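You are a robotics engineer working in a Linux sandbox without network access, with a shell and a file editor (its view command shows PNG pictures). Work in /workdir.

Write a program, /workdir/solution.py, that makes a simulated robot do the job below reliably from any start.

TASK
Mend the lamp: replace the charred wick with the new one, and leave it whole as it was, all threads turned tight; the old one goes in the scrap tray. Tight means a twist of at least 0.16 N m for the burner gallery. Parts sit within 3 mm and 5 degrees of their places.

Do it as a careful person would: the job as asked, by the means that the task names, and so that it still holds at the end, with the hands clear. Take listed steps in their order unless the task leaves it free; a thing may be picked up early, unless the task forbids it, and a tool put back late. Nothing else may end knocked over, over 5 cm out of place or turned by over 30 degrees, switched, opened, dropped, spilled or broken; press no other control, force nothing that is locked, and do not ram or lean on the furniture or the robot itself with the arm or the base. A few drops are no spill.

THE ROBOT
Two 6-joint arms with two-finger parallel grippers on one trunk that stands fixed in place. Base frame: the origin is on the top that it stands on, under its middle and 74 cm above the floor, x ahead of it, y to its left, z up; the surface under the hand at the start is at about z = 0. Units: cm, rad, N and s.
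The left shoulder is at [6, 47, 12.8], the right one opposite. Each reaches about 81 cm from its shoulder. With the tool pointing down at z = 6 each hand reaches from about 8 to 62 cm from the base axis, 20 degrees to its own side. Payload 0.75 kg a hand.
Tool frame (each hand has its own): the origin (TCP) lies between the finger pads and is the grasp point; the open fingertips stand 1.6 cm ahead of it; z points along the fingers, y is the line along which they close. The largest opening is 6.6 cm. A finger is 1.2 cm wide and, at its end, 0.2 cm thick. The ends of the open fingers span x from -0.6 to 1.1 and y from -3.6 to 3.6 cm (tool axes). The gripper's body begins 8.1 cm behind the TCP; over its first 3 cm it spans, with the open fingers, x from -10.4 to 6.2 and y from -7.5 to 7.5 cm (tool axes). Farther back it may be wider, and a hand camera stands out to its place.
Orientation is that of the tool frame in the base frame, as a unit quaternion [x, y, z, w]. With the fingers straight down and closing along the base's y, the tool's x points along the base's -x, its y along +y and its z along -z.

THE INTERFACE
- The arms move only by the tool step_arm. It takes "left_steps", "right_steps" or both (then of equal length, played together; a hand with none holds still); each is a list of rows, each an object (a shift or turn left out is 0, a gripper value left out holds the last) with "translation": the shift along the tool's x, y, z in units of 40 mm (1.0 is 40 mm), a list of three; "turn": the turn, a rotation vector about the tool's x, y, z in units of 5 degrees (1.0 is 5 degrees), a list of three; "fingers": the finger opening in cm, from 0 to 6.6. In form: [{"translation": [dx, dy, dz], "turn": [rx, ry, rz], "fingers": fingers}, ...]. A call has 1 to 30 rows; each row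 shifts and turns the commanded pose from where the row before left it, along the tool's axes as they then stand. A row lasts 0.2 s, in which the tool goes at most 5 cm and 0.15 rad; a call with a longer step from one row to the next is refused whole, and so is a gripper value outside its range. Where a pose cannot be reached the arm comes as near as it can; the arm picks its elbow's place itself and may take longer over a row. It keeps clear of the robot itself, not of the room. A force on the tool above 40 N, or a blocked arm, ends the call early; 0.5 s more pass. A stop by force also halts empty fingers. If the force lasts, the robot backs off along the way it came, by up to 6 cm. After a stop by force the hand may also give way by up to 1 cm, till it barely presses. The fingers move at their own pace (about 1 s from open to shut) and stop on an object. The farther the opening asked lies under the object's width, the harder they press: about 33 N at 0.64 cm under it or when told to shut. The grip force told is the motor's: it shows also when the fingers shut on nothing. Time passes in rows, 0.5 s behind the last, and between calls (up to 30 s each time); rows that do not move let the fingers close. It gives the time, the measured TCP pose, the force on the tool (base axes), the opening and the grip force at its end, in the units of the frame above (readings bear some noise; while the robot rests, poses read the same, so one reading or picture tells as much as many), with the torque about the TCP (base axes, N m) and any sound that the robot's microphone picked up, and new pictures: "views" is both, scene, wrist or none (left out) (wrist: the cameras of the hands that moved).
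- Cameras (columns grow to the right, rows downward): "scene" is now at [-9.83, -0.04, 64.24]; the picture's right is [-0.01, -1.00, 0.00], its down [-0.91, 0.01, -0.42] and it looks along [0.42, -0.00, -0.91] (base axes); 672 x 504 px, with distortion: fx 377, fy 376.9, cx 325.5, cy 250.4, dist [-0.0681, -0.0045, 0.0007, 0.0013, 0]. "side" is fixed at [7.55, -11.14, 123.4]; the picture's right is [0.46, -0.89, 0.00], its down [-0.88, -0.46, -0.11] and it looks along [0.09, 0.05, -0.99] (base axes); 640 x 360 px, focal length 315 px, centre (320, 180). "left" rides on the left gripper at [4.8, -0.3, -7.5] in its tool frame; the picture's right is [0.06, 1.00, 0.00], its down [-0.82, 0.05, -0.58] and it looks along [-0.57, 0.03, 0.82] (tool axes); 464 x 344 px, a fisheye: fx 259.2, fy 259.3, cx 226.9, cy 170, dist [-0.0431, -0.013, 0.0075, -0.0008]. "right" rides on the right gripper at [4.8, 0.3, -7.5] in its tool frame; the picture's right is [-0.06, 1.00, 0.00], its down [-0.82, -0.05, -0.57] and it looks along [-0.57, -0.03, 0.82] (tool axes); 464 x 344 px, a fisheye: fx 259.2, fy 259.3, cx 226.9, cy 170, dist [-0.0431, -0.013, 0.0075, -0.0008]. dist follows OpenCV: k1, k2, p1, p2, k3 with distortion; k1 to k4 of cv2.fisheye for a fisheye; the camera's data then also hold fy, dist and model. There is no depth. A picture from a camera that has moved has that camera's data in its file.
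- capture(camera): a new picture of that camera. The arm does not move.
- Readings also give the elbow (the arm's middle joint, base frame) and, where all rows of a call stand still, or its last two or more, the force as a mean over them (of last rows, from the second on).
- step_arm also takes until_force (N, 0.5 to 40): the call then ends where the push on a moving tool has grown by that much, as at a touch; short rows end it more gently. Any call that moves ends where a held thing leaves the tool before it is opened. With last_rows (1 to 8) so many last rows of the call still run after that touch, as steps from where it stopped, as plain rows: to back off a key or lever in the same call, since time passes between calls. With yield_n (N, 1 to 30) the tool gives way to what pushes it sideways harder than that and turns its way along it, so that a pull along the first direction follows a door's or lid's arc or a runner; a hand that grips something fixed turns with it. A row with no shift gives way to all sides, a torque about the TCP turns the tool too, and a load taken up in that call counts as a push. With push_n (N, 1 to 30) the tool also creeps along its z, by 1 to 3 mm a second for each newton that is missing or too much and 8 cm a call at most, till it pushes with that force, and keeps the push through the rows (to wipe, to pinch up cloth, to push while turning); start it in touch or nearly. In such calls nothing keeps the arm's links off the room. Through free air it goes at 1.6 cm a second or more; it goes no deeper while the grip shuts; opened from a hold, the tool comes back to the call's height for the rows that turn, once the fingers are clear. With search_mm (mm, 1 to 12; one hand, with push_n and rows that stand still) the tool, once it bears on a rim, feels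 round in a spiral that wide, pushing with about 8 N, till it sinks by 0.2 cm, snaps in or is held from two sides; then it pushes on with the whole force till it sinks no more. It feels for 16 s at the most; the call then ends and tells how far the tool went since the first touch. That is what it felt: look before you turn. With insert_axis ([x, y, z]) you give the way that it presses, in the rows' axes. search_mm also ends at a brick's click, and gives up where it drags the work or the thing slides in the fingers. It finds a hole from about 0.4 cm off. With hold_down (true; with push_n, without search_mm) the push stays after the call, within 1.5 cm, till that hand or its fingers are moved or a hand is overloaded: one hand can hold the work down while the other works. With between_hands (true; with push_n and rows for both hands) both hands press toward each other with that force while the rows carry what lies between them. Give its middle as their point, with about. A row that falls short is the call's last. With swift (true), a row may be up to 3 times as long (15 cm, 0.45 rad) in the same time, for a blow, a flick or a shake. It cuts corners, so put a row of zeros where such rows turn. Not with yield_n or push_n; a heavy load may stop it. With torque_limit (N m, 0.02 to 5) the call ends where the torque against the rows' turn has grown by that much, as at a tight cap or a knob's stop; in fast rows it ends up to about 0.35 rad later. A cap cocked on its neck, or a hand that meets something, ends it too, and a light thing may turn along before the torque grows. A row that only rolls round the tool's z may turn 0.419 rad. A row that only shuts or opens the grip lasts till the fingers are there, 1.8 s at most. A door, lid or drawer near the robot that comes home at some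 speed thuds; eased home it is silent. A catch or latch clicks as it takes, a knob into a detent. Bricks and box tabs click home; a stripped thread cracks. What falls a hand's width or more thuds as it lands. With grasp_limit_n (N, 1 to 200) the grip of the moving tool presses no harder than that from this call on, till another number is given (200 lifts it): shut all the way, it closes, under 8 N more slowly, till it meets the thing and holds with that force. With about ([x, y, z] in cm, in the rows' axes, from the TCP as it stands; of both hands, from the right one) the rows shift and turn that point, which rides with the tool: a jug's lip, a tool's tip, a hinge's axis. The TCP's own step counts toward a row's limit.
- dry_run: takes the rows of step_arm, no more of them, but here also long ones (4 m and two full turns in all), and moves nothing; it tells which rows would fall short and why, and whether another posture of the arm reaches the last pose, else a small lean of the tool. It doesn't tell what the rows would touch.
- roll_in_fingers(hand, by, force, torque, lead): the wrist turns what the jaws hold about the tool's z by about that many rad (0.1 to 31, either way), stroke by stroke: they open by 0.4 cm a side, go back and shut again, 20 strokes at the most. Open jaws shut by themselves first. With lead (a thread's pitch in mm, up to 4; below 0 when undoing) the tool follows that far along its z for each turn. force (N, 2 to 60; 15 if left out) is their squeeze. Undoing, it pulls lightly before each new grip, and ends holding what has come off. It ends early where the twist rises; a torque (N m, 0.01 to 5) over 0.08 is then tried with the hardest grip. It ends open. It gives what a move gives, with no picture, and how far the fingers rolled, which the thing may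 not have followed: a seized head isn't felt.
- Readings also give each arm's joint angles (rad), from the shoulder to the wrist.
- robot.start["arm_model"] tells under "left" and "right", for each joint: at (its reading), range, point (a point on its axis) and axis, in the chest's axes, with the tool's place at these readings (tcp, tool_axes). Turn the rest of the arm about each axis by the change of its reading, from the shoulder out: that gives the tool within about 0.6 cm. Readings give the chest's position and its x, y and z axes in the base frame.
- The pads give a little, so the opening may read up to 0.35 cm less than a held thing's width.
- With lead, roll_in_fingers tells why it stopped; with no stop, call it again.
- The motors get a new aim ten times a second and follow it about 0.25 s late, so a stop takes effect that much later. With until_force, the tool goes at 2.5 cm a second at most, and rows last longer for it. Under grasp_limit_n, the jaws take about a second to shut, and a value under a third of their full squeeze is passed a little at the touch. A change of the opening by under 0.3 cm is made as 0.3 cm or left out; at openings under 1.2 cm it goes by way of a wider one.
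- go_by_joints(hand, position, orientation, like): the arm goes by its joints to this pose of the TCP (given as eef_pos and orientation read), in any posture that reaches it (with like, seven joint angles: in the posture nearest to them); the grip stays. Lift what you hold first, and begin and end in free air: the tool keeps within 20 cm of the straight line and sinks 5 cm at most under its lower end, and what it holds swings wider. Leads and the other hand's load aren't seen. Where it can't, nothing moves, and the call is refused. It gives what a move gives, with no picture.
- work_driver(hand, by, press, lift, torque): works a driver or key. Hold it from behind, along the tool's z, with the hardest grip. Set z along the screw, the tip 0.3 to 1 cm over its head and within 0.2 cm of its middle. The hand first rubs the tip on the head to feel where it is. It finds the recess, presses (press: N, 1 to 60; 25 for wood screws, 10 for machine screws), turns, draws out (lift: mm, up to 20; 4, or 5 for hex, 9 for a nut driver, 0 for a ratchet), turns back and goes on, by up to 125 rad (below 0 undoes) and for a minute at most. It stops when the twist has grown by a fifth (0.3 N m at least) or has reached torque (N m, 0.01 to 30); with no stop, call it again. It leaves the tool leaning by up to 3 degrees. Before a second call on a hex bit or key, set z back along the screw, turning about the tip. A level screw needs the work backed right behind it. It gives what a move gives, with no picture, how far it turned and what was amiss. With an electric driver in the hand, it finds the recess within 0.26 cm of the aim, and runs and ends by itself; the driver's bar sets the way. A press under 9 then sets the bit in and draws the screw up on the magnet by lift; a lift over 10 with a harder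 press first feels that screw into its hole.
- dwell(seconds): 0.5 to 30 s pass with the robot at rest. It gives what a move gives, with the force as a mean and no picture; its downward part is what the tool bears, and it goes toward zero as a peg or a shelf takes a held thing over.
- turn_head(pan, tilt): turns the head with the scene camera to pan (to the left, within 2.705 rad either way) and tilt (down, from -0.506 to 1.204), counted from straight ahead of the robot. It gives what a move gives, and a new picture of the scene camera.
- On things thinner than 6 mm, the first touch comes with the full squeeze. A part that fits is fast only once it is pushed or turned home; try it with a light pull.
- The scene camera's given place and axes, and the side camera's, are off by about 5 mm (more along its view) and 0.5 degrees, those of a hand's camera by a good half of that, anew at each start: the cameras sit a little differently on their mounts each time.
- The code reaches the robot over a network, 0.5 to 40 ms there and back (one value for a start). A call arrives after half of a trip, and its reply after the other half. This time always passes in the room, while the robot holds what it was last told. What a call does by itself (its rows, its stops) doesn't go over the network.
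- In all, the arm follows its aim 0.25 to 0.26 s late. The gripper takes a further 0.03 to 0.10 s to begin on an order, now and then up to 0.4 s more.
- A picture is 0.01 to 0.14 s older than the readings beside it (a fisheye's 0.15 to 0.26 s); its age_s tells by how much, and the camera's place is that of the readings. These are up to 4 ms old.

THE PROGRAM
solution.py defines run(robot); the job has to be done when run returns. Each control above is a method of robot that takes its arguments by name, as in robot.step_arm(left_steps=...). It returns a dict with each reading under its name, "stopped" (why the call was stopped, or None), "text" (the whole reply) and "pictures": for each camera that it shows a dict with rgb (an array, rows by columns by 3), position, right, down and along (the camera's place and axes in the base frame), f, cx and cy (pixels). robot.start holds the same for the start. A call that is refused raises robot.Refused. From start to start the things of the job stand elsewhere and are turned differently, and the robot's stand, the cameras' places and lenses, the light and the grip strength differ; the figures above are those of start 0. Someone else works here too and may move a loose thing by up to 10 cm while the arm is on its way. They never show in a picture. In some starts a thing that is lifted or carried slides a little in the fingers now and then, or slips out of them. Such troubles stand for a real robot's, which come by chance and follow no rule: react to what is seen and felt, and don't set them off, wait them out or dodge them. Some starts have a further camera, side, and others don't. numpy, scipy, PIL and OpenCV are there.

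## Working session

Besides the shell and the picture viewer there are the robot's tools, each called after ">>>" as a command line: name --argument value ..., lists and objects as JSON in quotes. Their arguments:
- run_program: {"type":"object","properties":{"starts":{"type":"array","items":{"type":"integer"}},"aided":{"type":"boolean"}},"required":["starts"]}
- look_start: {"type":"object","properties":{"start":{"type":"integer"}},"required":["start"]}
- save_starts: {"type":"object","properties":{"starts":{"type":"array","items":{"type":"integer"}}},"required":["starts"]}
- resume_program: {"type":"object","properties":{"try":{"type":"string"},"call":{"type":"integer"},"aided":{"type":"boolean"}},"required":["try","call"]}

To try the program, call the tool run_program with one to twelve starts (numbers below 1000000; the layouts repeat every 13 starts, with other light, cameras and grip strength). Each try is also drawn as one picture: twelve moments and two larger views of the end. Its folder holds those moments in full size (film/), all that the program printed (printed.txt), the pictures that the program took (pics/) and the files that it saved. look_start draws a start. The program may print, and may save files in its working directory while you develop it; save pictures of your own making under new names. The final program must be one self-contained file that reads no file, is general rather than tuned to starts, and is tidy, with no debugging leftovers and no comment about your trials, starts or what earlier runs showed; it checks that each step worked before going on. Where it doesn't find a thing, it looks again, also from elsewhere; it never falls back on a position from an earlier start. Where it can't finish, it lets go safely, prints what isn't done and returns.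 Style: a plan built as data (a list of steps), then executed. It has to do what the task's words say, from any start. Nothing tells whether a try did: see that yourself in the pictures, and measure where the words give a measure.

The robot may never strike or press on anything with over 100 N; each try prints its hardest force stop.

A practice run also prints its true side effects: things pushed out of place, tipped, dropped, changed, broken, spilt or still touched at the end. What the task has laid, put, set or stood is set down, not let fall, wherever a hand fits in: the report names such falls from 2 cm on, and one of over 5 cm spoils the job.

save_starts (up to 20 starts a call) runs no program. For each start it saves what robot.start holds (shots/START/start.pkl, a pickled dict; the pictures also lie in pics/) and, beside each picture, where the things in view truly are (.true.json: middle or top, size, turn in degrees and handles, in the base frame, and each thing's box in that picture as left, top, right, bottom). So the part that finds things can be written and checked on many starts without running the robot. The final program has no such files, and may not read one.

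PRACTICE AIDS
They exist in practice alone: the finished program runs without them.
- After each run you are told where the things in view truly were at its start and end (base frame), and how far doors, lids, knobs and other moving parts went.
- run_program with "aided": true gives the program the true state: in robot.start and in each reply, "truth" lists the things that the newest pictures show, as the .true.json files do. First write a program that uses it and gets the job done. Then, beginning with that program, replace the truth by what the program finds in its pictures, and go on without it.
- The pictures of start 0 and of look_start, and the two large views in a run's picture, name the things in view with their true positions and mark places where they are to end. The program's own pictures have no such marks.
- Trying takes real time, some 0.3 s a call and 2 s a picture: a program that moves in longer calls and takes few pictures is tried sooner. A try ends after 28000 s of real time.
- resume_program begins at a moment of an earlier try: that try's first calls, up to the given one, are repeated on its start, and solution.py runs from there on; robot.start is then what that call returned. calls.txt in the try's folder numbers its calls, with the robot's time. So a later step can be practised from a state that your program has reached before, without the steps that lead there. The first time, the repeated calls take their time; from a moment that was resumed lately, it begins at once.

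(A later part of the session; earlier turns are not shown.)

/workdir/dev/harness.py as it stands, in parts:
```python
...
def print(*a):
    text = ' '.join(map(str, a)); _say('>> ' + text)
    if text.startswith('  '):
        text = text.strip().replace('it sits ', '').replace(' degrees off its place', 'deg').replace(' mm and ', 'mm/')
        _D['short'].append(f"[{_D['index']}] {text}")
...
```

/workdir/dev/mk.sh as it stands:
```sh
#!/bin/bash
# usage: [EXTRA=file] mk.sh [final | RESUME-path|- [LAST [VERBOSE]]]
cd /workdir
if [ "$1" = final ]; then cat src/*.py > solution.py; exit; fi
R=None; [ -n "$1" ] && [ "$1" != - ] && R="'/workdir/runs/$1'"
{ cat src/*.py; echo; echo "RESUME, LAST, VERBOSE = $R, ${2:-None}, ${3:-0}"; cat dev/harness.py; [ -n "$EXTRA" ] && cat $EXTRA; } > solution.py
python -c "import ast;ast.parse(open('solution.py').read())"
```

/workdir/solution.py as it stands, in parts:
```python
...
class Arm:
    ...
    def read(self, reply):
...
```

```bash
cd /workdir && cp /tmp/solution_v8.py solution.py; for r in 069 068; do echo == $r; sed -E 's/ +/ /g' runs/${r}_start117/detail.txt | grep -E "sight_in_all|way flame|spot|jaws \(0|>> |feel \(-2|thud" | cut -c1-150 | head -22; done; grep -n "def sight_in_all" -A42 src/b_vision.py
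```

```text
== 069
>> press the flame spreader in
 sight_in_all #2 flame spreader: score 2.52 at [ 23.2 -31.42 1.79] axis [-0.16 -0.99 -0.01] tilt 91 | err [-0.9 0.18 -0.01] true tilt 90
 way flame spreader at [ 23.46 -29.79 1.82] axis [-0.16 -0.99 -0.01] grade 2 z [ 0.22 0.32 -0.92]
 [699] right jaws (0, 200) -> 3.46 F [ 2.72 -0.46 -0.26]
 spot (array([ 24.96, -14.1 , 0. ]), 0)
 [722] right feel (-2.8, np.float64(0.8489675691724707)) past 0.10 off [0.64 1.03 0. ] mm F [-0.39 -3.77 12.51] w 3.42
 sight_in_all #8 flame spreader: score 1.77 at [ 24.75 -16.43 1.74] axis [0.48 0.88 0.01] tilt 89 | err [-1.85 -1.63 -0.06] true tilt 90
 way flame spreader at [ 23.97 -17.88 1.72] axis [0.48 0.88 0.01] grade 2 z [ 0.19 0.3 -0.94]
 [745] right jaws (0, 200) -> 0.0 F [-1.86 -5.76 1.97]
>> the jaws read 0.0 cm on the flame spreader
 sight_in_all #13 flame spreader: score 2.00 at [ 25.69 -14.62 1.76] axis [-0.5 -0.87 -0.01] tilt 91 | err [-0.91 0.18 -0.04] true tilt 90
 way flame spreader at [ 26.5 -13.19 1.78] axis [-0.5 -0.87 -0.01] grade 1 z [ 0.22 0.62 -0.75]
 [775] right jaws (0, 200) -> 3.39 F [3. 2.15 1.16]
 spot (array([ -4.47, -18.35, 0. ]), 45)
 [803] right feel (-2.8, np.float64(1.1745220641744816)) past -0.13 off [-0.26 0.87 0. ] mm F [ 2.15 -3.05 10.89] w 3.36
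 way flame spreader at [ -4.48 -18.24 0. ] axis [-0. -0.01 1. ] grade 0 z [-0.35 -0.13 -0.93]
 [817] right jaws (0, 200) -> 3.39 F [0.99 2.38 1.62]
>> it sits 0.8 mm and 1.0 degrees off its place
>> let go of the lamp's foot
>> put the chimney on
 [883] right jaws (0, 20) -> 4.06 F [-3.23 2.56 4.22]
>> it sits 1.1 mm and 0.1 degrees off its place
== 068
>> press the flame spreader in
 sight_in_all #2 flame spreader: score 2.42 at [ 23.23 -31.41 1.8 ] axis [-0.14 -0.99 0. ] tilt 90 | err [-0.87 0.19 -0. ] true tilt 90
 way flame spreader at [ 23.47 -29.78 1.8 ] axis [-0.14 -0.99 0. ] grade 1 z [ 0.22 0.61 -0.76]
>> it found no way there; nothing moved
 sight_in_all #7 flame spreader: score 2.32 at [ 23.1 -31.37 1.76] axis [-0.13 -0.99 0.01] tilt 89 | err [-1. 0.23 -0.04] true tilt 90
 way flame spreader at [ 23.31 -29.73 1.74] axis [-0.13 -0.99 0.01] grade 2 z [ 0.21 0.31 -0.93]
 [719] right jaws (0, 200) -> 3.36 F [-2.96 0.84 3.19]
 spot (array([ -4.56, -21.6 , 0. ]), 0)
 [747] right feel (-2.8, 0.8) past 0.22 off [-0.56 0.41 0. ] mm F [-1.15 1.97 11.95] w 3.36
 sight_in_all #13 flame spreader: score 1.88 at [ -4.51 -20.8 1.76] axis [ 1. -0.03 0. ] tilt 90 | err [-1.41 0.8 -0.04] true tilt 90
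 way flame spreader at [ -6.16 -20.75 1.76] axis [ 1. -0.03 0. ] grade 1 z [-0.64 -0.11 -0.76]
 [772] right jaws (0, 200) -> 3.74 F [0.4 1.97 5.12]
 spot (array([ -4.47, -18.35, 0. ]), 45)
 [796] right feel (-2.8, np.float64(1.2062456452772972)) past -0.04 off [-0.12 0.41 0. ] mm F [-0.2 -0.9 8.9] w 3.74
 way flame spreader at [ -4.47 -18.29 0. ] axis [-0. -0. 1.] grade 0 z [-0.35 -0.13 -0.93]
 way flame spreader at [-16.81 -17.16 -0.43] axis [0. 0. 1.] grade 0 z [-0.16 0.21 -0.97]
 sight_in_all #21 flame spreader: score 0.09 at [-13.09 -17.88 1.35] axis [ 0.66 -0.55 0.51] tilt 59 | err [-9.49 1.92 -0.45] true tilt 90
 sight_in_all #24 flame spreader: score 1.79 at [ -4.31 -18.99 1.75] axis [ 0.93 -0.35 0.01] tilt 90 | err [-0.71 0.81 -0.05] true tilt 90
 sight_in_all #27 flame spreader: score 1.88 at [ -4.15 -19.59 1.76] axis [0.49 0.87 0.01] tilt 89 | err [-0.55 0.21 -0.04] true tilt 90
 way flame spreader at [ -4.95 -21.03 1.73] axis [0.49 0.87 0.01] grade 1 z [-0.41 -0.5 -0.77]
 [843] right jaws (0, 200) -> 3.49 F [1.09 2.61 2.67]
 spot (array([ -4.47, -18.35, 0. ]), 45)
315:def sight_in_all(pictures, shape, guesses, radius):
316-    """The (score, Pose) at which a shape's outline matches best in several pictures together."""
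317-    slopes, found, middle = [slopes_of(picture, 0.8) for picture in pictures], [(0.0, guesses[0])], shape.height / 2
318-    for pose in search_shape(pictures, shape, guesses, radius, least_blur=1.2 if radius < 6 else 2)[:30]:
319-        fits = [fit_shape(picture, shape, pose, (), max(3, 1.7 * shape.radius), shape.radius / 12, 4)
320-                for picture in pictures]
321-        scores = [match_scores(picture, slope, outline(picture, shape, fit), np.zeros((1, 3)))
322-                  for picture, slope, fit in zip(pictures, slopes, fits)]
323-        axis = sum(fit.axis for fit in fits)
324-        centre = np.median([fit.at(middle) for fit in fits], 0)
325-        found.append((np.mean(scores), Pose(centre - middle * axis / norm(axis), axis / norm(axis))))
326-    return max(found, key=lambda item: item[0])
327-
328-
329-def unevenness(picture, pose, radius, height):
330-    """How much the brightness varies over a disc on a pose's axis, as a share of its mean."""
331-    pixels = picture.pixels(pose.foot + disc_points(height * UP, radius, radius / 5) @ frame_along(pose.axis).T)
332-    light = picture.blurred(1.0).mean(2)[picture.cells(pixels[picture.shows(pixels)])]
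333-    return light.std() / (light.mean() + 20) if len(light) else 0.0
334-
335-
336-def glassiness(picture):
337-    """How much (-1 to 1) each pixel has the green tinge of glass rather than the grey of the bench."""
338-    colours = picture.blurred(1.2) + 4
339-    grey = ~picture.hidden & (colours.min(2) > 0.75 * colours.max(2))
340-    ratios = colours / np.median(colours[grey], 0) if grey.any() else colours
341-    green, pale = ratios @ [-0.62, 0.8, -0.18] / np.maximum(ratios.mean(2), 0.6), ratios.min(2) / ratios.max(2)
342-    return np.where(pale < 0.4, -1, np.clip(green / 0.02 - 1, np.where(pale < 0.85, 0, -1), 1) * (pale > 0.55))
343-
344-
345-def sight_glass(pictures, shape, rests, spread):
346-    """The (score, Pose) in which a shape covers most glass; the best rests (x, y, z, tilt, yaw) are varied in turn."""
347-    def scores_of(rests, count):
348-        pose, frames = shape.resting(rests[:, :3], *rests.T[3:]), tool_frame(rests[:, 4], 180 - rests[:, 3])
349-        points, normals = (vectors @ np.swapaxes(frames, 1, 2) for vectors in shape.skin(count))
350-        points, total = points + pose.foot[:, None], 0
351-        for picture, image in zip(pictures, images):
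352-            pixels, rays = picture.pixels(points), points - picture.place
353-            facing = np.abs((rays * normals).sum(-1)) / norm(rays, axis=-1)
354-            total += 2 * (image[picture.cells(pixels)] * picture.shows(pixels) * facing).mean(1)
355-        return total / len(pictures)
356-
357-    images, random = [glassiness(picture) for picture in pictures], np.random.default_rng(0)
```

```bash
cd /workdir && dev/mk.sh final && python -c "import ast;ast.parse(open('solution.py').read())" && wc -l solution.py && awk 'length>120' solution.py | wc -l && diff /tmp/solution_v8.py solution.py; cp solution.py /tmp/solution_v9.py; rm -rf /tmp/src_v9; cp -r src /tmp/src_v9; md5sum solution.py; cd dev; timeout 300 python mock.py q 26 | cut -c1-100
```

```text
1879 solution.py
0
748a749
>         self.dead_ends = []                                      # poses at which it has fallen short
750c751
<         self.order = self.q
---
>         self.order, self.adrift = self.q, False                  # adrift: the robot's order is only roughly known
776a778,779
>                 self.dead_ends.append(self.pose())
>                 self.order, self.adrift = self.q, True
786c789
<         self.order = order
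---
>         self.order, self.adrift = order, False
949a953
> WIDE_STAND = [(14, 0, 3), (10, 0, 18)]          # what the robot itself keeps clear of, with the hand askew
1358c1362,1365
<         return np.where((miss < 0.3) & (centres[..., 2] > radii - 0.3).all(-1), merit, -99)
---
>         fit = (miss < 0.3) & (centres[..., 2] > radii - 0.3).all(-1)
>         for place, frame in arm.dead_ends:
>             fit &= (norm(places - place, axis=-1) > 5) | ((frames * frame).sum((-1, -2)) < 2.8)
>         return np.where(fit, merit, -99)
1386a1394
>             room.add_cylinders(arm.chain.shoulder, WIDE_STAND)
1416a1425,1426
>         if self.grade != PROPER:
>             room.add_cylinders(arm.chain.shoulder, WIDE_STAND)
1806a1817,1819
>         if arm.adrift:
>             self.stand_clear(arm)
>             arm.swing(arm.order)
1836c1849
< ATTEMPTS = 4
---
> ATTEMPTS = 6
0ef437c0f62b301dc3c105bd48670564  solution.py
START 26 lamp [17.51 -0.46] [-0.3  0.7] wick [0.2 0.4] tray [0.3 0.3] holder [14.5  20.86] leaflet [
   ok 983 s
```

>>> run_program --starts '[124,125,126,127,128,129,130,131,132,133,134,135]'

```text
start 124: the program ran to its end; ended at 1566 s after 979 calls; force stops 0; side effects: none; picture: runs/070_start124/film.png
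truly, at the start (base frame, cm): lamp base middle [16.2, -9.6, 7.0], turned -75.0 degrees; new wick middle [-3.7, -19.5, 1.8], turned -102.0 degrees; lamp chimney middle [16.2, -9.6, 17.9], turned -75.0 degrees; lamp shade middle [16.2, -9.6, 17.3], turned -75.0 degrees; burner gallery middle [16.2, -9.6, 11.2], turned -75.0 degrees; flame spreader middle [16.2, -9.6, 13.9], turned -75.0 degrees; scrap top [12.9, -30.7, 0.4], turned -102.0 degrees; leaflet middle [47.0, -36.1, 13.3], turned -81.0 degrees; scrap tray middle [12.9, -30.7, 1.1], turned -102.0 degrees
truly, at the end (base frame, cm): lamp base middle [16.0, -10.1, 7.0], turned -76.0 degrees; new wick middle [15.9, -10.0, 12.2], turned -140.0 degrees; lamp chimney middle [16.0, -10.0, 17.9], turned -75.0 degrees; lamp shade middle [16.0, -9.9, 17.3], turned -74.0 degrees; burner gallery middle [16.0, -10.1, 11.2], turned -61.0 degrees; flame spreader middle [16.0, -10.1, 13.9], turned -73.0 degrees; charred wick middle [13.0, -30.5, 2.2], turned -82.0 degrees; scrap top [12.9, -30.7, 0.4], turned -102.0 degrees; leaflet middle [47.0, -36.1, 13.3], turned -81.0 degrees; scrap tray middle [12.9, -30.7, 1.1], turned -102.0 degrees
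find the things
gauge the right arm
gauge the left arm
take the shade off
take the chimney off
hold the lamp's foot
pull the flame spreader out
unscrew the burner gallery
put the burner gallery aside
put the charred wick in the scrap tray
fit the new wick
  it sits 1.3 mm and 0.5 degrees off its place
put the burner gallery on
  it sits 0.5 mm and 0.1 degrees off its place
screw the burner gallery tight
  the twist is 0.81 N m; it sits 0.9 mm and 0.2 degrees off its place
press the flame spreader in
  it sits 0.8 mm and 0.9 degrees off its place
let go of the lamp's foot
put the chimney on
  it sits 0.6 mm and 0.1 degrees off its place
put the shade on
  it sits 2.1 mm and 0.4 degrees off its place
  it sits 1.0 mm and 0.4 degrees off its place
see that the charred wick is still in the tray
stand clear
The lamp is mended.

start 125: the program ran to its end; ended at 1486 s after 897 calls; force stops 0; side effects: none; picture: runs/070_start125/film.png
truly, at the start (base frame, cm): lamp base middle [17.4, 2.5, 7.0], turned -109.0 degrees; new wick middle [-2.7, -14.2, 1.8], turned -124.0 degrees; lamp chimney middle [17.4, 2.5, 17.9], turned -109.0 degrees; lamp shade middle [17.4, 2.5, 17.3], turned -109.0 degrees; burner gallery middle [17.4, 2.5, 11.2], turned -109.0 degrees; flame spreader middle [17.4, 2.5, 13.9], turned -109.0 degrees; scrap top [19.4, -19.3, 0.4], turned -76.0 degrees; scrap tray middle [19.4, -19.3, 1.1], turned -76.0 degrees; leaflet middle [40.7, -38.4, 13.3], turned -96.0 degrees; wooden holder middle [-3.2, 15.0, 0.8], turned -65.0 degrees
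truly, at the end (base frame, cm): lamp base middle [17.6, 1.8, 7.0], turned -112.0 degrees; new wick middle [17.6, 1.8, 12.2], turned -175.0 degrees; lamp chimney middle [17.7, 1.8, 17.9], turned -111.0 degrees; lamp shade middle [17.6, 1.8, 17.3], turned -114.0 degrees; burner gallery middle [17.6, 1.8, 11.2], turned -142.0 degrees; flame spreader middle [17.6, 1.8, 13.9], turned -113.0 degrees; charred wick middle [19.5, -19.0, 2.2], turned -117.0 degrees; scrap top [19.4, -19.3, 0.4], turned -76.0 degrees; leaflet middle [40.7, -38.4, 13.3], turned -96.0 degrees
find the things
gauge the right arm
gauge the left arm
take the shade off
take the chimney off
hold the lamp's foot
pull the flame spreader out
unscrew the burner gallery
put the burner gallery aside
put the charred wick in the scrap tray
fit the new wick
  it sits 1.2 mm and 0.8 degrees off its place
put the burner gallery on
  it sits 0.2 mm and 0.6 degrees off its place
screw the burner gallery tight
  the twist is 0.31 N m; it sits 0.7 mm and 0.1 degrees off its place
press the flame spreader in
  it sits 1.3 mm and 0.4 degrees off its place
let go of the lamp's foot
put the chimney on
  it sits 0.8 mm and 0.1 degrees off its place
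put the shade on
  it sits 0.3 mm and 0.4 degrees off its place
see that the charred wick is still in the tray
stand clear
The lamp is mended.

start 126: the program ran to its end; ended at 1488 s after 870 calls; force stops 0; side effects: none; picture: runs/070_start126/film.png
truly, at the start (base frame, cm): lamp base middle [18.7, -0.7, 7.0], turned -67.0 degrees; new wick middle [-0.5, -9.8, 1.8], turned -117.0 degrees; lamp chimney middle [18.7, -0.7, 17.9], turned -67.0 degrees; lamp shade middle [18.7, -0.7, 17.3], turned -67.0 degrees; burner gallery middle [18.7, -0.7, 11.2], turned -67.0 degrees; flame spreader middle [18.7, -0.7, 13.9], turned -67.0 degrees; scrap top [12.5, -23.3, 0.4], turned -81.0 degrees; leaflet middle [40.4, -39.0, 13.3], turned -80.0 degrees; scrap tray middle [12.5, -23.3, 1.1], turned -81.0 degrees
truly, at the end (base frame, cm): lamp base middle [18.8, -0.6, 7.0], turned -67.0 degrees; new wick middle [18.8, -0.6, 12.2], turned -122.0 degrees; lamp chimney middle [18.9, -0.5, 17.9], turned -66.0 degrees; lamp shade middle [18.9, -0.4, 17.3], turned -68.0 degrees; burner gallery middle [18.8, -0.6, 11.2], turned -18.0 degrees; flame spreader middle [18.8, -0.6, 13.9], turned -68.0 degrees; charred wick middle [12.5, -23.0, 2.2], turned -67.0 degrees; scrap top [12.5, -23.2, 0.4], turned -81.0 degrees; leaflet middle [40.4, -39.0, 13.3], turned -80.0 degrees
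find the things
gauge the right arm
gauge the left arm
take the shade off
take the chimney off
hold the lamp's foot
pull the flame spreader out
unscrew the burner gallery
put the burner gallery aside
put the charred wick in the scrap tray
fit the new wick
  it sits 0.8 mm and 0.6 degrees off its place
put the burner gallery on
  it sits 0.2 mm and 0.7 degrees off its place
screw the burner gallery tight
  the twist is 0.31 N m; it sits 0.6 mm and 0.1 degrees off its place
press the flame spreader in
  it sits 1.7 mm and 0.5 degrees off its place
let go of the lamp's foot
put the chimney on
  it sits 1.0 mm and 0.1 degrees off its place
put the shade on
  it sits 1.5 mm and 0.5 degrees off its place
see that the charred wick is still in the tray
stand clear
The lamp is mended.

start 127: the program ran to its end; ended at 1601 s after 929 calls; force stops 0; side effects: none; picture: runs/070_start127/film.png
truly, at the start (base frame, cm): lamp base middle [14.4, -5.5, 7.0], turned -89.0 degrees; new wick middle [-7.4, -9.3, 1.8], turned -106.0 degrees; lamp chimney middle [14.4, -5.5, 17.9], turned -89.0 degrees; lamp shade middle [14.4, -5.5, 17.3], turned -89.0 degrees; burner gallery middle [14.4, -5.5, 11.2], turned -89.0 degrees; flame spreader middle [14.4, -5.5, 13.9], turned -89.0 degrees; scrap top [10.9, -26.6, 0.4], turned -98.0 degrees; leaflet middle [37.4, -34.9, 13.3], turned -94.0 degrees; scrap tray middle [10.9, -26.6, 1.1], turned -98.0 degrees
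truly, at the end (base frame, cm): lamp base middle [14.0, -6.4, 7.0], turned -87.0 degrees; new wick middle [14.0, -6.5, 12.2], turned -117.0 degrees; lamp chimney middle [14.0, -6.4, 17.9], turned -100.0 degrees; lamp shade middle [14.2, -6.3, 17.3], turned -88.0 degrees; burner gallery middle [14.0, -6.4, 11.2], turned -112.0 degrees; flame spreader middle [14.0, -6.4, 13.9], turned -46.0 degrees; charred wick middle [11.4, -26.4, 2.2], turned -93.0 degrees; scrap top [11.0, -26.5, 0.4], turned -98.0 degrees; leaflet middle [37.4, -34.9, 13.3], turned -94.0 degrees; scrap tray middle [11.0, -26.5, 1.1], turned -98.0 degrees
find the things
gauge the right arm
gauge the left arm
take the shade off
take the chimney off
hold the lamp's foot
pull the flame spreader out
unscrew the burner gallery
put the burner gallery aside
put the charred wick in the scrap tray
fit the new wick
  it sits 0.7 mm and 0.2 degrees off its place
put the burner gallery on
  it sits 0.6 mm and 0.5 degrees off its place
screw the burner gallery tight
  the twist is 0.30 N m; it sits 0.5 mm and 0.1 degrees off its place
press the flame spreader in
  it sits 0.7 mm and 1.1 degrees off its place
let go of the lamp's foot
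put the chimney on
  it sits 0.9 mm and 0.2 degrees off its place
put the shade on
  it sits 1.6 mm and 0.4 degrees off its place
see that the charred wick is still in the tray
stand clear
The lamp is mended.

start 128: the program ran to its end; ended at 338 s after 152 calls; force stops 0; side effects: none; picture: runs/070_start128/film.png
truly, at the start (base frame, cm): lamp base middle [16.4, -13.2, 7.0], turned -89.0 degrees; new wick middle [6.1, -25.1, 1.8], turned -91.0 degrees; lamp chimney middle [16.4, -13.2, 17.9], turned -89.0 degrees; lamp shade middle [16.4, -13.2, 17.3], turned -89.0 degrees; flame spreader middle [16.4, -13.2, 13.9], turned -89.0 degrees; scrap top [19.0, -31.1, 0.4], turned -99.0 degrees; leaflet middle [43.7, -38.0, 13.3], turned -94.0 degrees; scrap tray middle [19.0, -31.1, 1.1], turned -99.0 degrees
truly, at the end (base frame, cm): lamp base middle [16.4, -13.2, 7.0], turned -89.0 degrees; new wick middle [6.1, -25.1, 1.8], turned -91.0 degrees; lamp chimney middle [26.5, 9.5, 6.8], turned -95.0 degrees; lamp shade middle [35.9, -0.1, 4.1], turned -108.0 degrees; burner gallery middle [16.4, -13.2, 11.2], turned -88.0 degrees; flame spreader middle [16.4, -13.2, 13.9], turned -89.0 degrees; charred wick middle [16.4, -13.2, 12.2], turned -89.0 degrees; scrap top [19.0, -31.1, 0.4], turned -99.0 degrees; leaflet middle [43.7, -38.0, 13.3], turned -94.0 degrees; scrap tray middle [19.0, -31.1, 1.1], turned -99.0 degrees
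find the things
gauge the right arm
gauge the left arm
take the shade off
take the chimney off
hold the lamp's foot
  the left arm falls short of its way
  the left arm finds no clear way to [22. -3.  6.]
  the left arm finds no clear way to [22. -3.  6.]
  the left arm finds no clear way to [22. -3.  6.]
  the left arm finds no clear way to [22. -3.  6.]
  the left arm finds no clear way to [22. -3.  6.]
put down what is in the hand
let go of the lamp's foot
stand clear
NOT DONE: hold the lamp's foot; pull the flame spreader out; unscrew the burner gallery; put the burner gallery aside; put the charred wick in the scrap tray; fit the new wick; put the burner gallery on; screw the burner gallery tight; press the flame spreader in; let go of the lamp's foot; put the chimney on; put the shade on; see that the charred wick is still in the tray; stand clear

start 129: the program ran to its end; ended at 1511 s after 900 calls; force stops 0; side effects: none; picture: runs/070_start129/film.png
truly, at the start (base frame, cm): lamp base middle [18.4, 1.1, 7.0], turned -67.0 degrees; new wick middle [0.6, -18.5, 1.8], turned -81.0 degrees; lamp chimney middle [18.4, 1.1, 17.9], turned -67.0 degrees; lamp shade middle [18.4, 1.1, 17.3], turned -67.0 degrees; burner gallery middle [18.4, 1.1, 11.2], turned -67.0 degrees; flame spreader middle [18.4, 1.1, 13.9], turned -67.0 degrees; scrap top [15.1, -20.6, 0.4], turned -64.0 degrees; leaflet middle [37.5, -37.7, 13.3], turned -97.0 degrees; scrap tray middle [15.1, -20.6, 1.1], turned -64.0 degrees
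truly, at the end (base frame, cm): lamp base middle [18.4, 1.1, 7.0], turned -67.0 degrees; new wick middle [18.5, 1.1, 12.2], turned -90.0 degrees; lamp chimney middle [18.5, 1.1, 17.9], turned -66.0 degrees; lamp shade middle [18.6, 1.2, 17.3], turned -70.0 degrees; burner gallery middle [18.4, 1.1, 11.2], turned -95.0 degrees; flame spreader middle [18.4, 1.1, 13.9], turned -68.0 degrees; charred wick middle [15.6, -20.7, 2.2], turned -75.0 degrees; scrap top [15.1, -20.6, 0.4], turned -64.0 degrees; leaflet middle [37.5, -37.7, 13.3], turned -97.0 degrees
find the things
gauge the right arm
gauge the left arm
take the shade off
take the chimney off
hold the lamp's foot
pull the flame spreader out
unscrew the burner gallery
put the burner gallery aside
put the charred wick in the scrap tray
fit the new wick
  it sits 0.5 mm and 0.3 degrees off its place
put the burner gallery on
  it sits 0.3 mm and 0.6 degrees off its place
screw the burner gallery tight
  the twist is 0.49 N m; it sits 0.7 mm and 0.3 degrees off its place
press the flame spreader in
  it sits 1.3 mm and 0.4 degrees off its place
let go of the lamp's foot
put the chimney on
  it sits 0.8 mm and 0.2 degrees off its place
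put the shade on
  it sits 1.6 mm and 0.6 degrees off its place
see that the charred wick is still in the tray
stand clear
The lamp is mended.

start 130: the program ran to its end; ended at 1460 s after 876 calls; force stops 0; side effects: none; picture: runs/070_start130/film.png
truly, at the start (base frame, cm): lamp base middle [17.8, -1.2, 7.0], turned -109.0 degrees; new wick middle [1.2, -15.1, 1.8], turned -102.0 degrees; lamp chimney middle [17.8, -1.2, 17.9], turned -109.0 degrees; lamp shade middle [17.8, -1.2, 17.3], turned -109.0 degrees; burner gallery middle [17.8, -1.2, 11.2], turned -109.0 degrees; flame spreader middle [17.8, -1.2, 13.9], turned -109.0 degrees; scrap top [10.9, -23.5, 0.4], turned -89.0 degrees; leaflet middle [38.3, -39.1, 13.3], turned -102.0 degrees; scrap tray middle [10.9, -23.5, 1.1], turned -89.0 degrees
truly, at the end (base frame, cm): lamp base middle [17.7, -1.0, 7.0], turned -109.0 degrees; new wick middle [17.7, -1.0, 12.2], turned -165.0 degrees; lamp chimney middle [17.7, -1.0, 17.9], turned -109.0 degrees; lamp shade middle [17.7, -1.0, 17.3], turned -101.0 degrees; burner gallery middle [17.7, -1.0, 11.2], turned -139.0 degrees; flame spreader middle [17.7, -1.0, 13.9], turned -110.0 degrees; charred wick middle [11.0, -23.3, 2.2], turned -105.0 degrees; scrap top [10.9, -23.5, 0.4], turned -89.0 degrees; leaflet middle [38.3, -39.1, 13.3], turned -102.0 degrees
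find the things
gauge the right arm
gauge the left arm
take the shade off
take the chimney off
hold the lamp's foot
pull the flame spreader out
unscrew the burner gallery
put the burner gallery aside
put the charred wick in the scrap tray
fit the new wick
  it sits 0.7 mm and 0.6 degrees off its place
put the burner gallery on
  it sits 0.5 mm and 0.8 degrees off its place
screw the burner gallery tight
  the twist is 0.32 N m; it sits 0.1 mm and 0.3 degrees off its place
press the flame spreader in
  it sits 1.2 mm and 0.6 degrees off its place
let go of the lamp's foot
put the chimney on
  it sits 0.7 mm and 0.2 degrees off its place
put the shade on
  it sits 0.6 mm and 0.6 degrees off its place
see that the charred wick is still in the tray
stand clear
The lamp is mended.

start 131: the program ran to its end; ended at 1472 s after 887 calls; force stops 0; side effects: none; picture: runs/070_start131/film.png
truly, at the start (base frame, cm): lamp base middle [17.1, -6.9, 7.0], turned -99.0 degrees; new wick middle [-2.1, -18.0, 1.8], turned -76.0 degrees; lamp chimney middle [17.1, -6.9, 17.9], turned -99.0 degrees; lamp shade middle [17.1, -6.9, 17.3], turned -99.0 degrees; burner gallery middle [17.1, -6.9, 11.2], turned -99.0 degrees; flame spreader middle [17.1, -6.9, 13.9], turned -99.0 degrees; scrap top [21.6, -27.3, 0.4], turned -114.0 degrees; leaflet middle [45.0, -33.7, 13.3], turned -78.0 degrees; scrap tray middle [21.6, -27.3, 1.1], turned -114.0 degrees
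truly, at the end (base frame, cm): lamp base middle [17.2, -7.5, 7.0], turned -98.0 degrees; new wick middle [17.2, -7.5, 12.2], turned -108.0 degrees; lamp chimney middle [17.2, -7.5, 17.9], turned -99.0 degrees; lamp shade middle [17.3, -7.4, 17.3], turned -99.0 degrees; burner gallery middle [17.2, -7.5, 11.2], turned -125.0 degrees; flame spreader middle [17.2, -7.5, 13.9], turned -98.0 degrees; charred wick middle [21.9, -26.8, 2.2], turned -122.0 degrees; scrap top [21.6, -27.3, 0.4], turned -114.0 degrees; leaflet middle [45.0, -33.7, 13.3], turned -78.0 degrees; scrap tray middle [21.6, -27.3, 1.1], turned -114.0 degrees
find the things
gauge the right arm
gauge the left arm
take the shade off
take the chimney off
hold the lamp's foot
pull the flame spreader out
unscrew the burner gallery
put the burner gallery aside
put the charred wick in the scrap tray
fit the new wick
  it sits 0.4 mm and 0.5 degrees off its place
put the burner gallery on
  it sits 0.2 mm and 0.4 degrees off its place
screw the burner gallery tight
  the twist is 0.32 N m; it sits 0.7 mm and 0.4 degrees off its place
press the flame spreader in
  it sits 0.7 mm and 1.0 degrees off its place
let go of the lamp's foot
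put the chimney on
  it sits 0.8 mm and 0.2 degrees off its place
put the shade on
  it sits 1.5 mm and 0.3 degrees off its place
see that the charred wick is still in the tray
stand clear
The lamp is mended.

start 132: the program ran to its end; ended at 1918 s after 1063 calls; force stops 0; side effects: none; picture: runs/070_start132/film.png
truly, at the start (base frame, cm): lamp base middle [18.0, -8.8, 7.0], turned -88.0 degrees; new wick middle [4.2, -13.9, 1.8], turned -99.0 degrees; lamp chimney middle [18.0, -8.8, 17.9], turned -88.0 degrees; lamp shade middle [18.0, -8.8, 17.3], turned -88.0 degrees; burner gallery middle [18.0, -8.8, 11.2], turned -88.0 degrees; flame spreader middle [18.0, -8.8, 13.9], turned -88.0 degrees; scrap top [14.4, -28.4, 0.4], turned -76.0 degrees; leaflet middle [50.6, -39.8, 13.3], turned -91.0 degrees; scrap tray middle [14.4, -28.4, 1.1], turned -76.0 degrees
truly, at the end (base frame, cm): lamp base middle [17.9, -9.4, 7.0], turned -85.0 degrees; new wick middle [17.9, -9.4, 12.2], turned -78.0 degrees; lamp chimney middle [18.0, -9.3, 17.9], turned -90.0 degrees; lamp shade middle [18.1, -9.3, 17.3], turned -89.0 degrees; burner gallery middle [17.9, -9.4, 11.2], turned -124.0 degrees; flame spreader middle [17.9, -9.4, 13.9], turned 104.0 degrees; charred wick middle [15.0, -28.5, 2.2], turned -95.0 degrees; scrap top [14.4, -28.4, 0.4], turned -76.0 degrees; leaflet middle [51.8, -40.1, 13.3], turned -93.0 degrees; scrap tray middle [14.4, -28.4, 1.1], turned -76.0 degrees
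find the things
gauge the right arm
gauge the left arm
take the shade off
take the chimney off
hold the lamp's foot
pull the flame spreader out
unscrew the burner gallery
put the burner gallery aside
put the charred wick in the scrap tray
fit the new wick
  it sits 0.8 mm and 0.3 degrees off its place
put the burner gallery on
  it sits 0.4 mm and 0.6 degrees off its place
screw the burner gallery tight
  the twist is 0.73 N m; it sits 0.3 mm and 0.5 degrees off its place
press the flame spreader in
  the flame spreader is no longer before the fingers
  the hand cannot get at the flame spreader
  the jaws read 0.0 cm on the flame spreader
  it sits 0.9 mm and 0.8 degrees off its place
let go of the lamp's foot
put the chimney on
  it sits 0.6 mm and 0.1 degrees off its place
put the shade on
  it sits 1.8 mm and 0.7 degrees off its place
see that the charred wick is still in the tray
stand clear
The lamp is mended.

start 133: the program ran to its end; ended at 1462 s after 884 calls; force stops 0; side effects: none; picture: runs/070_start133/film.png
truly, at the start (base frame, cm): lamp base middle [19.1, -0.7, 7.0], turned -73.0 degrees; new wick middle [1.4, -8.6, 1.8], turned -101.0 degrees; lamp chimney middle [19.1, -0.7, 17.9], turned -73.0 degrees; lamp shade middle [19.1, -0.7, 17.3], turned -73.0 degrees; burner gallery middle [19.1, -0.7, 11.2], turned -73.0 degrees; flame spreader middle [19.1, -0.7, 13.9], turned -73.0 degrees; scrap top [12.9, -20.6, 0.4], turned -107.0 degrees; leaflet middle [39.9, -39.5, 13.3], turned -87.0 degrees; scrap tray middle [12.9, -20.6, 1.1], turned -107.0 degrees; wooden holder middle [13.3, 26.4, 0.8], turned -114.0 degrees
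truly, at the end (base frame, cm): lamp base middle [19.2, -1.2, 7.0], turned -74.0 degrees; new wick middle [19.3, -1.2, 12.2], turned -126.0 degrees; lamp chimney middle [19.2, -1.3, 17.9], turned -74.0 degrees; lamp shade middle [19.2, -1.3, 17.3], turned -74.0 degrees; burner gallery middle [19.2, -1.2, 11.2], turned -99.0 degrees; flame spreader middle [19.2, -1.2, 13.9], turned -74.0 degrees; charred wick middle [13.0, -20.4, 2.2], turned -72.0 degrees; scrap top [12.9, -20.6, 0.4], turned -107.0 degrees; leaflet middle [39.9, -39.5, 13.3], turned -87.0 degrees; wooden holder middle [13.3, 26.4, 0.8], turned -114.0 degrees
find the things
gauge the right arm
gauge the left arm
take the shade off
take the chimney off
hold the lamp's foot
pull the flame spreader out
unscrew the burner gallery
put the burner gallery aside
put the charred wick in the scrap tray
fit the new wick
  it sits 1.2 mm and 0.7 degrees off its place
put the burner gallery on
  it sits 0.4 mm and 0.4 degrees off its place
screw the burner gallery tight
  the twist is 0.30 N m; it sits 0.8 mm and 0.2 degrees off its place
press the flame spreader in
  it sits 1.3 mm and 0.5 degrees off its place
let go of the lamp's foot
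put the chimney on
  it sits 0.8 mm and 0.1 degrees off its place
put the shade on
  it sits 0.6 mm and 0.3 degrees off its place
see that the charred wick is still in the tray
stand clear
The lamp is mended.

start 134: the program ran to its end; ended at 1589 s after 930 calls; force stops 0; side effects: none; picture: runs/070_start134/film.png
truly, at the start (base frame, cm): lamp base middle [17.7, 0.9, 7.0], turned -81.0 degrees; new wick middle [2.1, -14.4, 1.8], turned -80.0 degrees; lamp chimney middle [17.7, 0.9, 17.9], turned -81.0 degrees; lamp shade middle [17.7, 0.9, 17.3], turned -81.0 degrees; flame spreader middle [17.7, 0.9, 13.9], turned -81.0 degrees; scrap top [21.6, -20.9, 0.4], turned -111.0 degrees; scrap tray middle [21.6, -20.9, 1.1], turned -111.0 degrees; wooden holder middle [15.3, 20.1, 0.8], turned -70.0 degrees; leaflet middle [43.4, -36.0, 13.3], turned -90.0 degrees
truly, at the end (base frame, cm): lamp base middle [17.8, 0.4, 7.0], turned -78.0 degrees; new wick middle [17.9, 0.3, 12.2], turned -104.0 degrees; lamp chimney middle [17.9, 0.4, 17.9], turned -89.0 degrees; lamp shade middle [17.8, 0.4, 17.3], turned -82.0 degrees; burner gallery middle [17.8, 0.4, 11.2], turned -128.0 degrees; flame spreader middle [17.8, 0.4, 13.9], turned -79.0 degrees; charred wick middle [21.9, -20.5, 2.2], turned -96.0 degrees; scrap top [21.6, -20.9, 0.4], turned -111.0 degrees; leaflet middle [43.4, -36.0, 13.3], turned -90.0 degrees; scrap tray middle [21.6, -20.9, 1.1], turned -111.0 degrees
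find the things
gauge the right arm
gauge the left arm
take the shade off
  the right arm was stopped: stopped in row 7 (right hand): the held thing left the tool; the commanded pose is now the measured one
take the chimney off
hold the lamp's foot
pull the flame spreader out
unscrew the burner gallery
put the burner gallery aside
put the charred wick in the scrap tray
fit the new wick
  it sits 1.0 mm and 0.5 degrees off its place
put the burner gallery on
  it sits 0.7 mm and 0.9 degrees off its place
screw the burner gallery tight
  the twist is 0.30 N m; it sits 0.8 mm and 0.3 degrees off its place
press the flame spreader in
  it sits 1.3 mm and 0.6 degrees off its place
let go of the lamp's foot
put the chimney on
  it sits 0.7 mm and 0.1 degrees off its place
put the shade on
  it sits 0.9 mm and 0.5 degrees off its place
see that the charred wick is still in the tray
stand clear
The lamp is mended.

start 135: the program ran to its end; ended at 1521 s after 898 calls; force stops 0; side effects: none; picture: runs/070_start135/film.png
truly, at the start (base frame, cm): lamp base middle [16.0, 3.3, 7.0], turned -95.0 degrees; new wick middle [0.8, -15.4, 1.8], turned -84.0 degrees; lamp chimney middle [16.0, 3.3, 17.9], turned -95.0 degrees; lamp shade middle [16.0, 3.3, 17.3], turned -95.0 degrees; burner gallery middle [16.0, 3.3, 11.2], turned -95.0 degrees; flame spreader middle [16.0, 3.3, 13.9], turned -95.0 degrees; scrap top [14.1, -19.5, 0.4], turned -61.0 degrees; leaflet middle [39.4, -35.1, 13.3], turned -103.0 degrees; scrap tray middle [14.1, -19.5, 1.1], turned -61.0 degrees; wooden holder middle [16.4, 31.2, 0.8], turned -94.0 degrees
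truly, at the end (base frame, cm): lamp base middle [16.1, 2.7, 7.0], turned -95.0 degrees; new wick middle [16.1, 2.6, 12.2], turned -171.0 degrees; lamp chimney middle [16.1, 2.7, 17.9], turned -93.0 degrees; lamp shade middle [16.2, 2.8, 17.3], turned -94.0 degrees; burner gallery middle [16.1, 2.7, 11.2], turned -92.0 degrees; flame spreader middle [16.1, 2.7, 13.9], turned -94.0 degrees; charred wick middle [14.2, -19.4, 2.2], turned -106.0 degrees; scrap top [14.1, -19.5, 0.4], turned -61.0 degrees; leaflet middle [39.4, -35.1, 13.3], turned -103.0 degrees; wooden holder middle [16.4, 31.2, 0.8], turned -94.0 degrees
find the things
gauge the right arm
gauge the left arm
take the shade off
take the chimney off
hold the lamp's foot
pull the flame spreader out
unscrew the burner gallery
put the burner gallery aside
put the charred wick in the scrap tray
fit the new wick
  it sits 1.2 mm and 0.5 degrees off its place
put the burner gallery on
  it sits 0.4 mm and 0.6 degrees off its place
screw the burner gallery tight
  the twist is 0.30 N m; it sits 0.4 mm and 0.3 degrees off its place
press the flame spreader in
  it sits 1.3 mm and 0.2 degrees off its place
let go of the lamp's foot
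put the chimney on
  it sits 0.6 mm and 0.3 degrees off its place
put the shade on
  it sits 1.0 mm and 0.5 degrees off its place
see that the charred wick is still in the tray
stand clear
The lamp is mended.
```

```bash
cd /workdir && tail -32 runs/070_start128/calls.txt | tr '\n' ';' | sed 's/ s step_arm//g'; echo; ls runs/070_start128/pics | grep png | tail -12 | tr '\n' ' '; cd dev; python mock.py v 24 | head -9 | cut -c1-200; ls ../runs | grep -E "start(11|24|50|63|102|115|128)$" | tr '\n' ' '
```

```text
121 268.5;122 270.4;123 271.6;124 272.7;125 273.8;126 275.0;127 276.2;128 276.9;129 277.6 s go_by_joints;130 278.8;131 278.8 s capture;132 282.0;133 284.1;134 285.2;135 287.0;136 289.0;137 289.0 s capture;138 293.0;139 293.1 s capture;140 297.3;141 297.3 s capture;142 301.5;143 301.5 s capture;144 305.5;145 305.6 s capture;146 309.7;147 311.0 s go_by_joints;148 317.6;149 324.1;150 326.0;151 332.6;152 338.1;
100_right.png 114_right.png 115_scene.png 119_right.png 139_right.png 145_left.png 160_scene.png 166_scene.png 168_scene.png 170_scene.png 172_scene.png 174_scene.png START 24 lamp [ 16.65 -13.15] [0.2 0.1] wick [ 0.4 -0.2] tray [ 0.6 -0.1] holder [ 2.96 18.5 ] leaflet [array([ 34.4 , -37.45,   0.  ]), np.float64(-93.7)]
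   find the things              l1:20.4 r1:15.3
   gauge the right arm          r1:11.2 r1:11.2 r1:6.9 r1:6.9 r1:5.9 r1:5.9 r1:6.0 r1:6.0 r1:5.3 r1:5.3 views=5 r1:5.3
   gauge the left arm           l1:11.7 l1:11.7 l1:6.7 l1:6.7 l1:5.6 l1:5.6 l1:6.5 l1:6.5 l1:8.6 l1:8.6 views=5 l1:8.6
   take the shade off           way(g0,l25,s0) r2:1.2 spot(40,-3,s0) r5:2.9
   take the chimney off         way(g0,l20,s0) r3:2.8 spot(31,6,s0) r4:1.8
   hold the lamp's foot         l3:3.1
   pull the flame spreader out  way(g0,l15,s0) r2:2.8 spot(30,-41,s0) r2:1.3
   unscrew the burner gallery   r2:1.9 r1:2.1 r1:2.2 r1:2.4
036_start11 041_start11 042_start11 043_start11 044_start24 045_start11 046_start11 050_start50 053_start63 055_start102 059_start115 070_start128 
```

View /workdir/runs/070_start128/film.png

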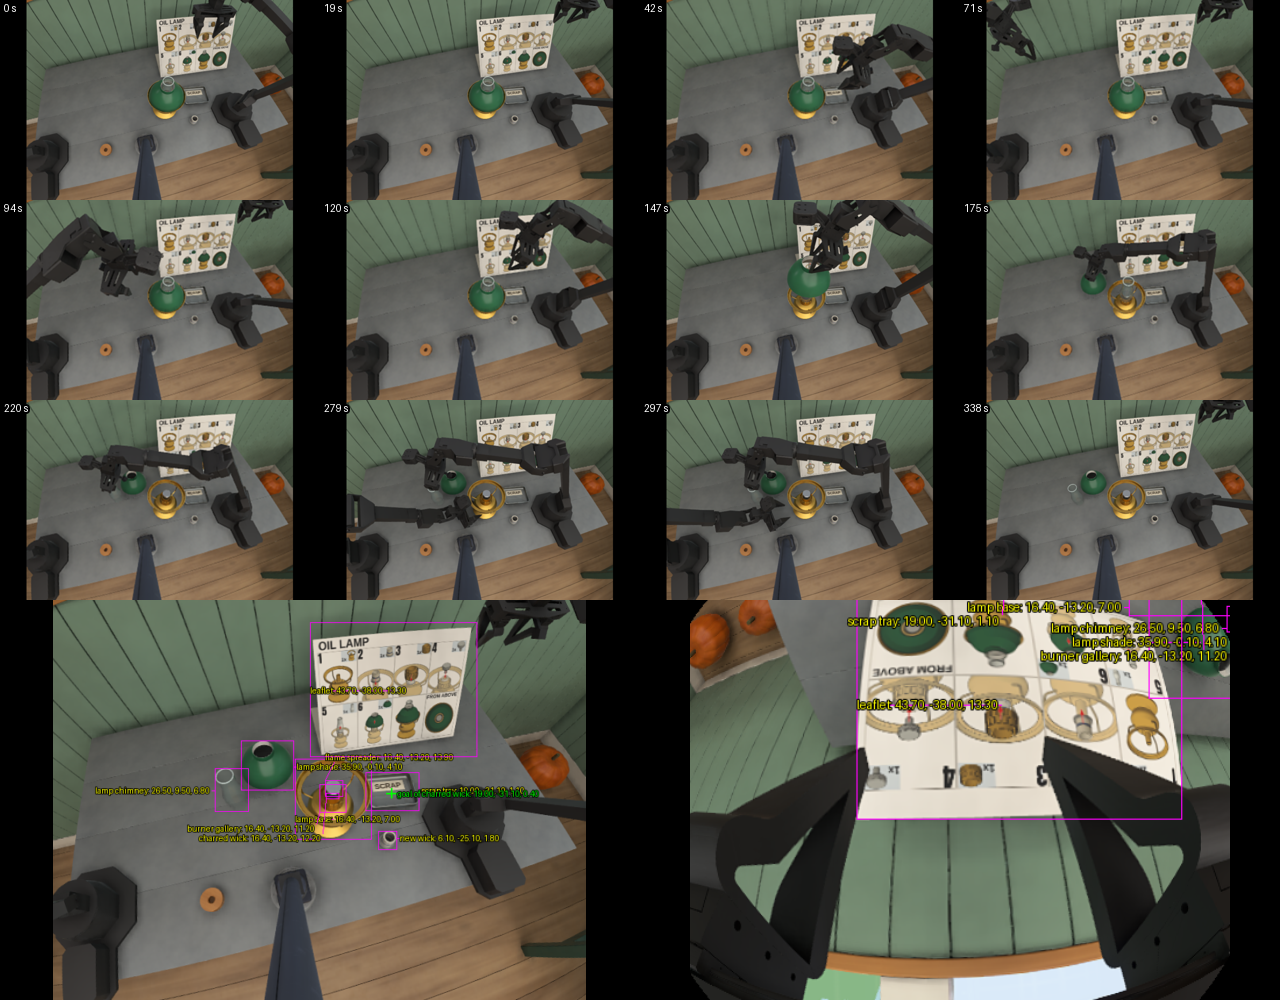

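```bash
cd /workdir && cat > solution.py <<'EOF'
def run(robot):
    print({k: v for k, v in robot.start.items() if k.startswith('left') or k in ('t', 'stopped', 'right_eef_pos') or 'reach' in k})
EOF
sed -n 108,122p runs/070_start128/calls.txt | tr '\n' ';'
```

```text
108 238.8 s step_arm;109 239.7 s step_arm;110 241.6 s step_arm;111 243.4 s step_arm;112 244.1 s step_arm;113 251.6 s step_arm;114 257.2 s step_arm;115 258.4 s go_by_joints;116 262.3 s step_arm;117 263.1 s step_arm;118 265.1 s step_arm;119 266.2 s step_arm;120 267.4 s step_arm;121 268.5 s step_arm;122 270.4 s step_arm;
```

>>> resume_program --try "070_start128" --call 128 --aided true

```text
start 128: the program ran to its end; ended at 277 s after 0 calls; force stops 0; side effects: ol font is still touched; picture: runs/071_start128/film.png
truly, at the start (base frame, cm): lamp base middle [16.4, -13.2, 7.0], turned -89.0 degrees; new wick middle [6.1, -25.1, 1.8], turned -91.0 degrees; lamp chimney middle [16.4, -13.2, 17.9], turned -89.0 degrees; lamp shade middle [16.4, -13.2, 17.3], turned -89.0 degrees; flame spreader middle [16.4, -13.2, 13.9], turned -89.0 degrees; scrap top [19.0, -31.1, 0.4], turned -99.0 degrees; leaflet middle [43.7, -38.0, 13.3], turned -94.0 degrees; scrap tray middle [19.0, -31.1, 1.1], turned -99.0 degrees
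truly, at the end (base frame, cm): lamp base middle [16.4, -13.2, 7.0], turned -89.0 degrees; new wick middle [6.1, -25.1, 1.8], turned -91.0 degrees; lamp chimney middle [26.5, 9.5, 6.8], turned -95.0 degrees; lamp shade middle [35.9, -0.1, 4.1], turned -108.0 degrees; burner gallery middle [16.4, -13.2, 11.2], turned -89.0 degrees; flame spreader middle [16.4, -13.2, 13.9], turned -89.0 degrees; charred wick middle [16.4, -13.2, 12.2], turned -89.0 degrees; scrap top [19.0, -31.1, 0.4], turned -99.0 degrees; scrap tray middle [19.0, -31.1, 1.1], turned -99.0 degrees; wooden holder middle [2.7, 18.6, 0.8], turned -127.0 degrees; leaflet middle [43.7, -38.0, 13.3], turned -94.0 degrees
{'stopped': None, 't': 276.9, 'left_eef_pos': [13.47, -9.55, 2.79], 'left_orientation': [0.586, 0.63, -0.328, 0.39], 'left_contact_force': [-0.1, 3.1, 10.0], 'left_torque': [-0.13, 0.03, -0.15], 'left_gripper_width': 6.61, 'left_finger_force': 0.0, 'left_joint angles': [1.435, 0.536, 0.0, 1.915, -0.038, -0.377, -0.023], 'left_elbow': [8.81, 26.69, 35.51], 'left hand out of reach, approached as far as the arm can': "row 1 (row 1: the arm would meet the robot's body; short by 1.5 cm and 0.035 rad)", 'right_eef_pos': [26.06, 7.52, 18.39], "left joints allow a turn about the tool's z of": [0.0, -2.443]}
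```

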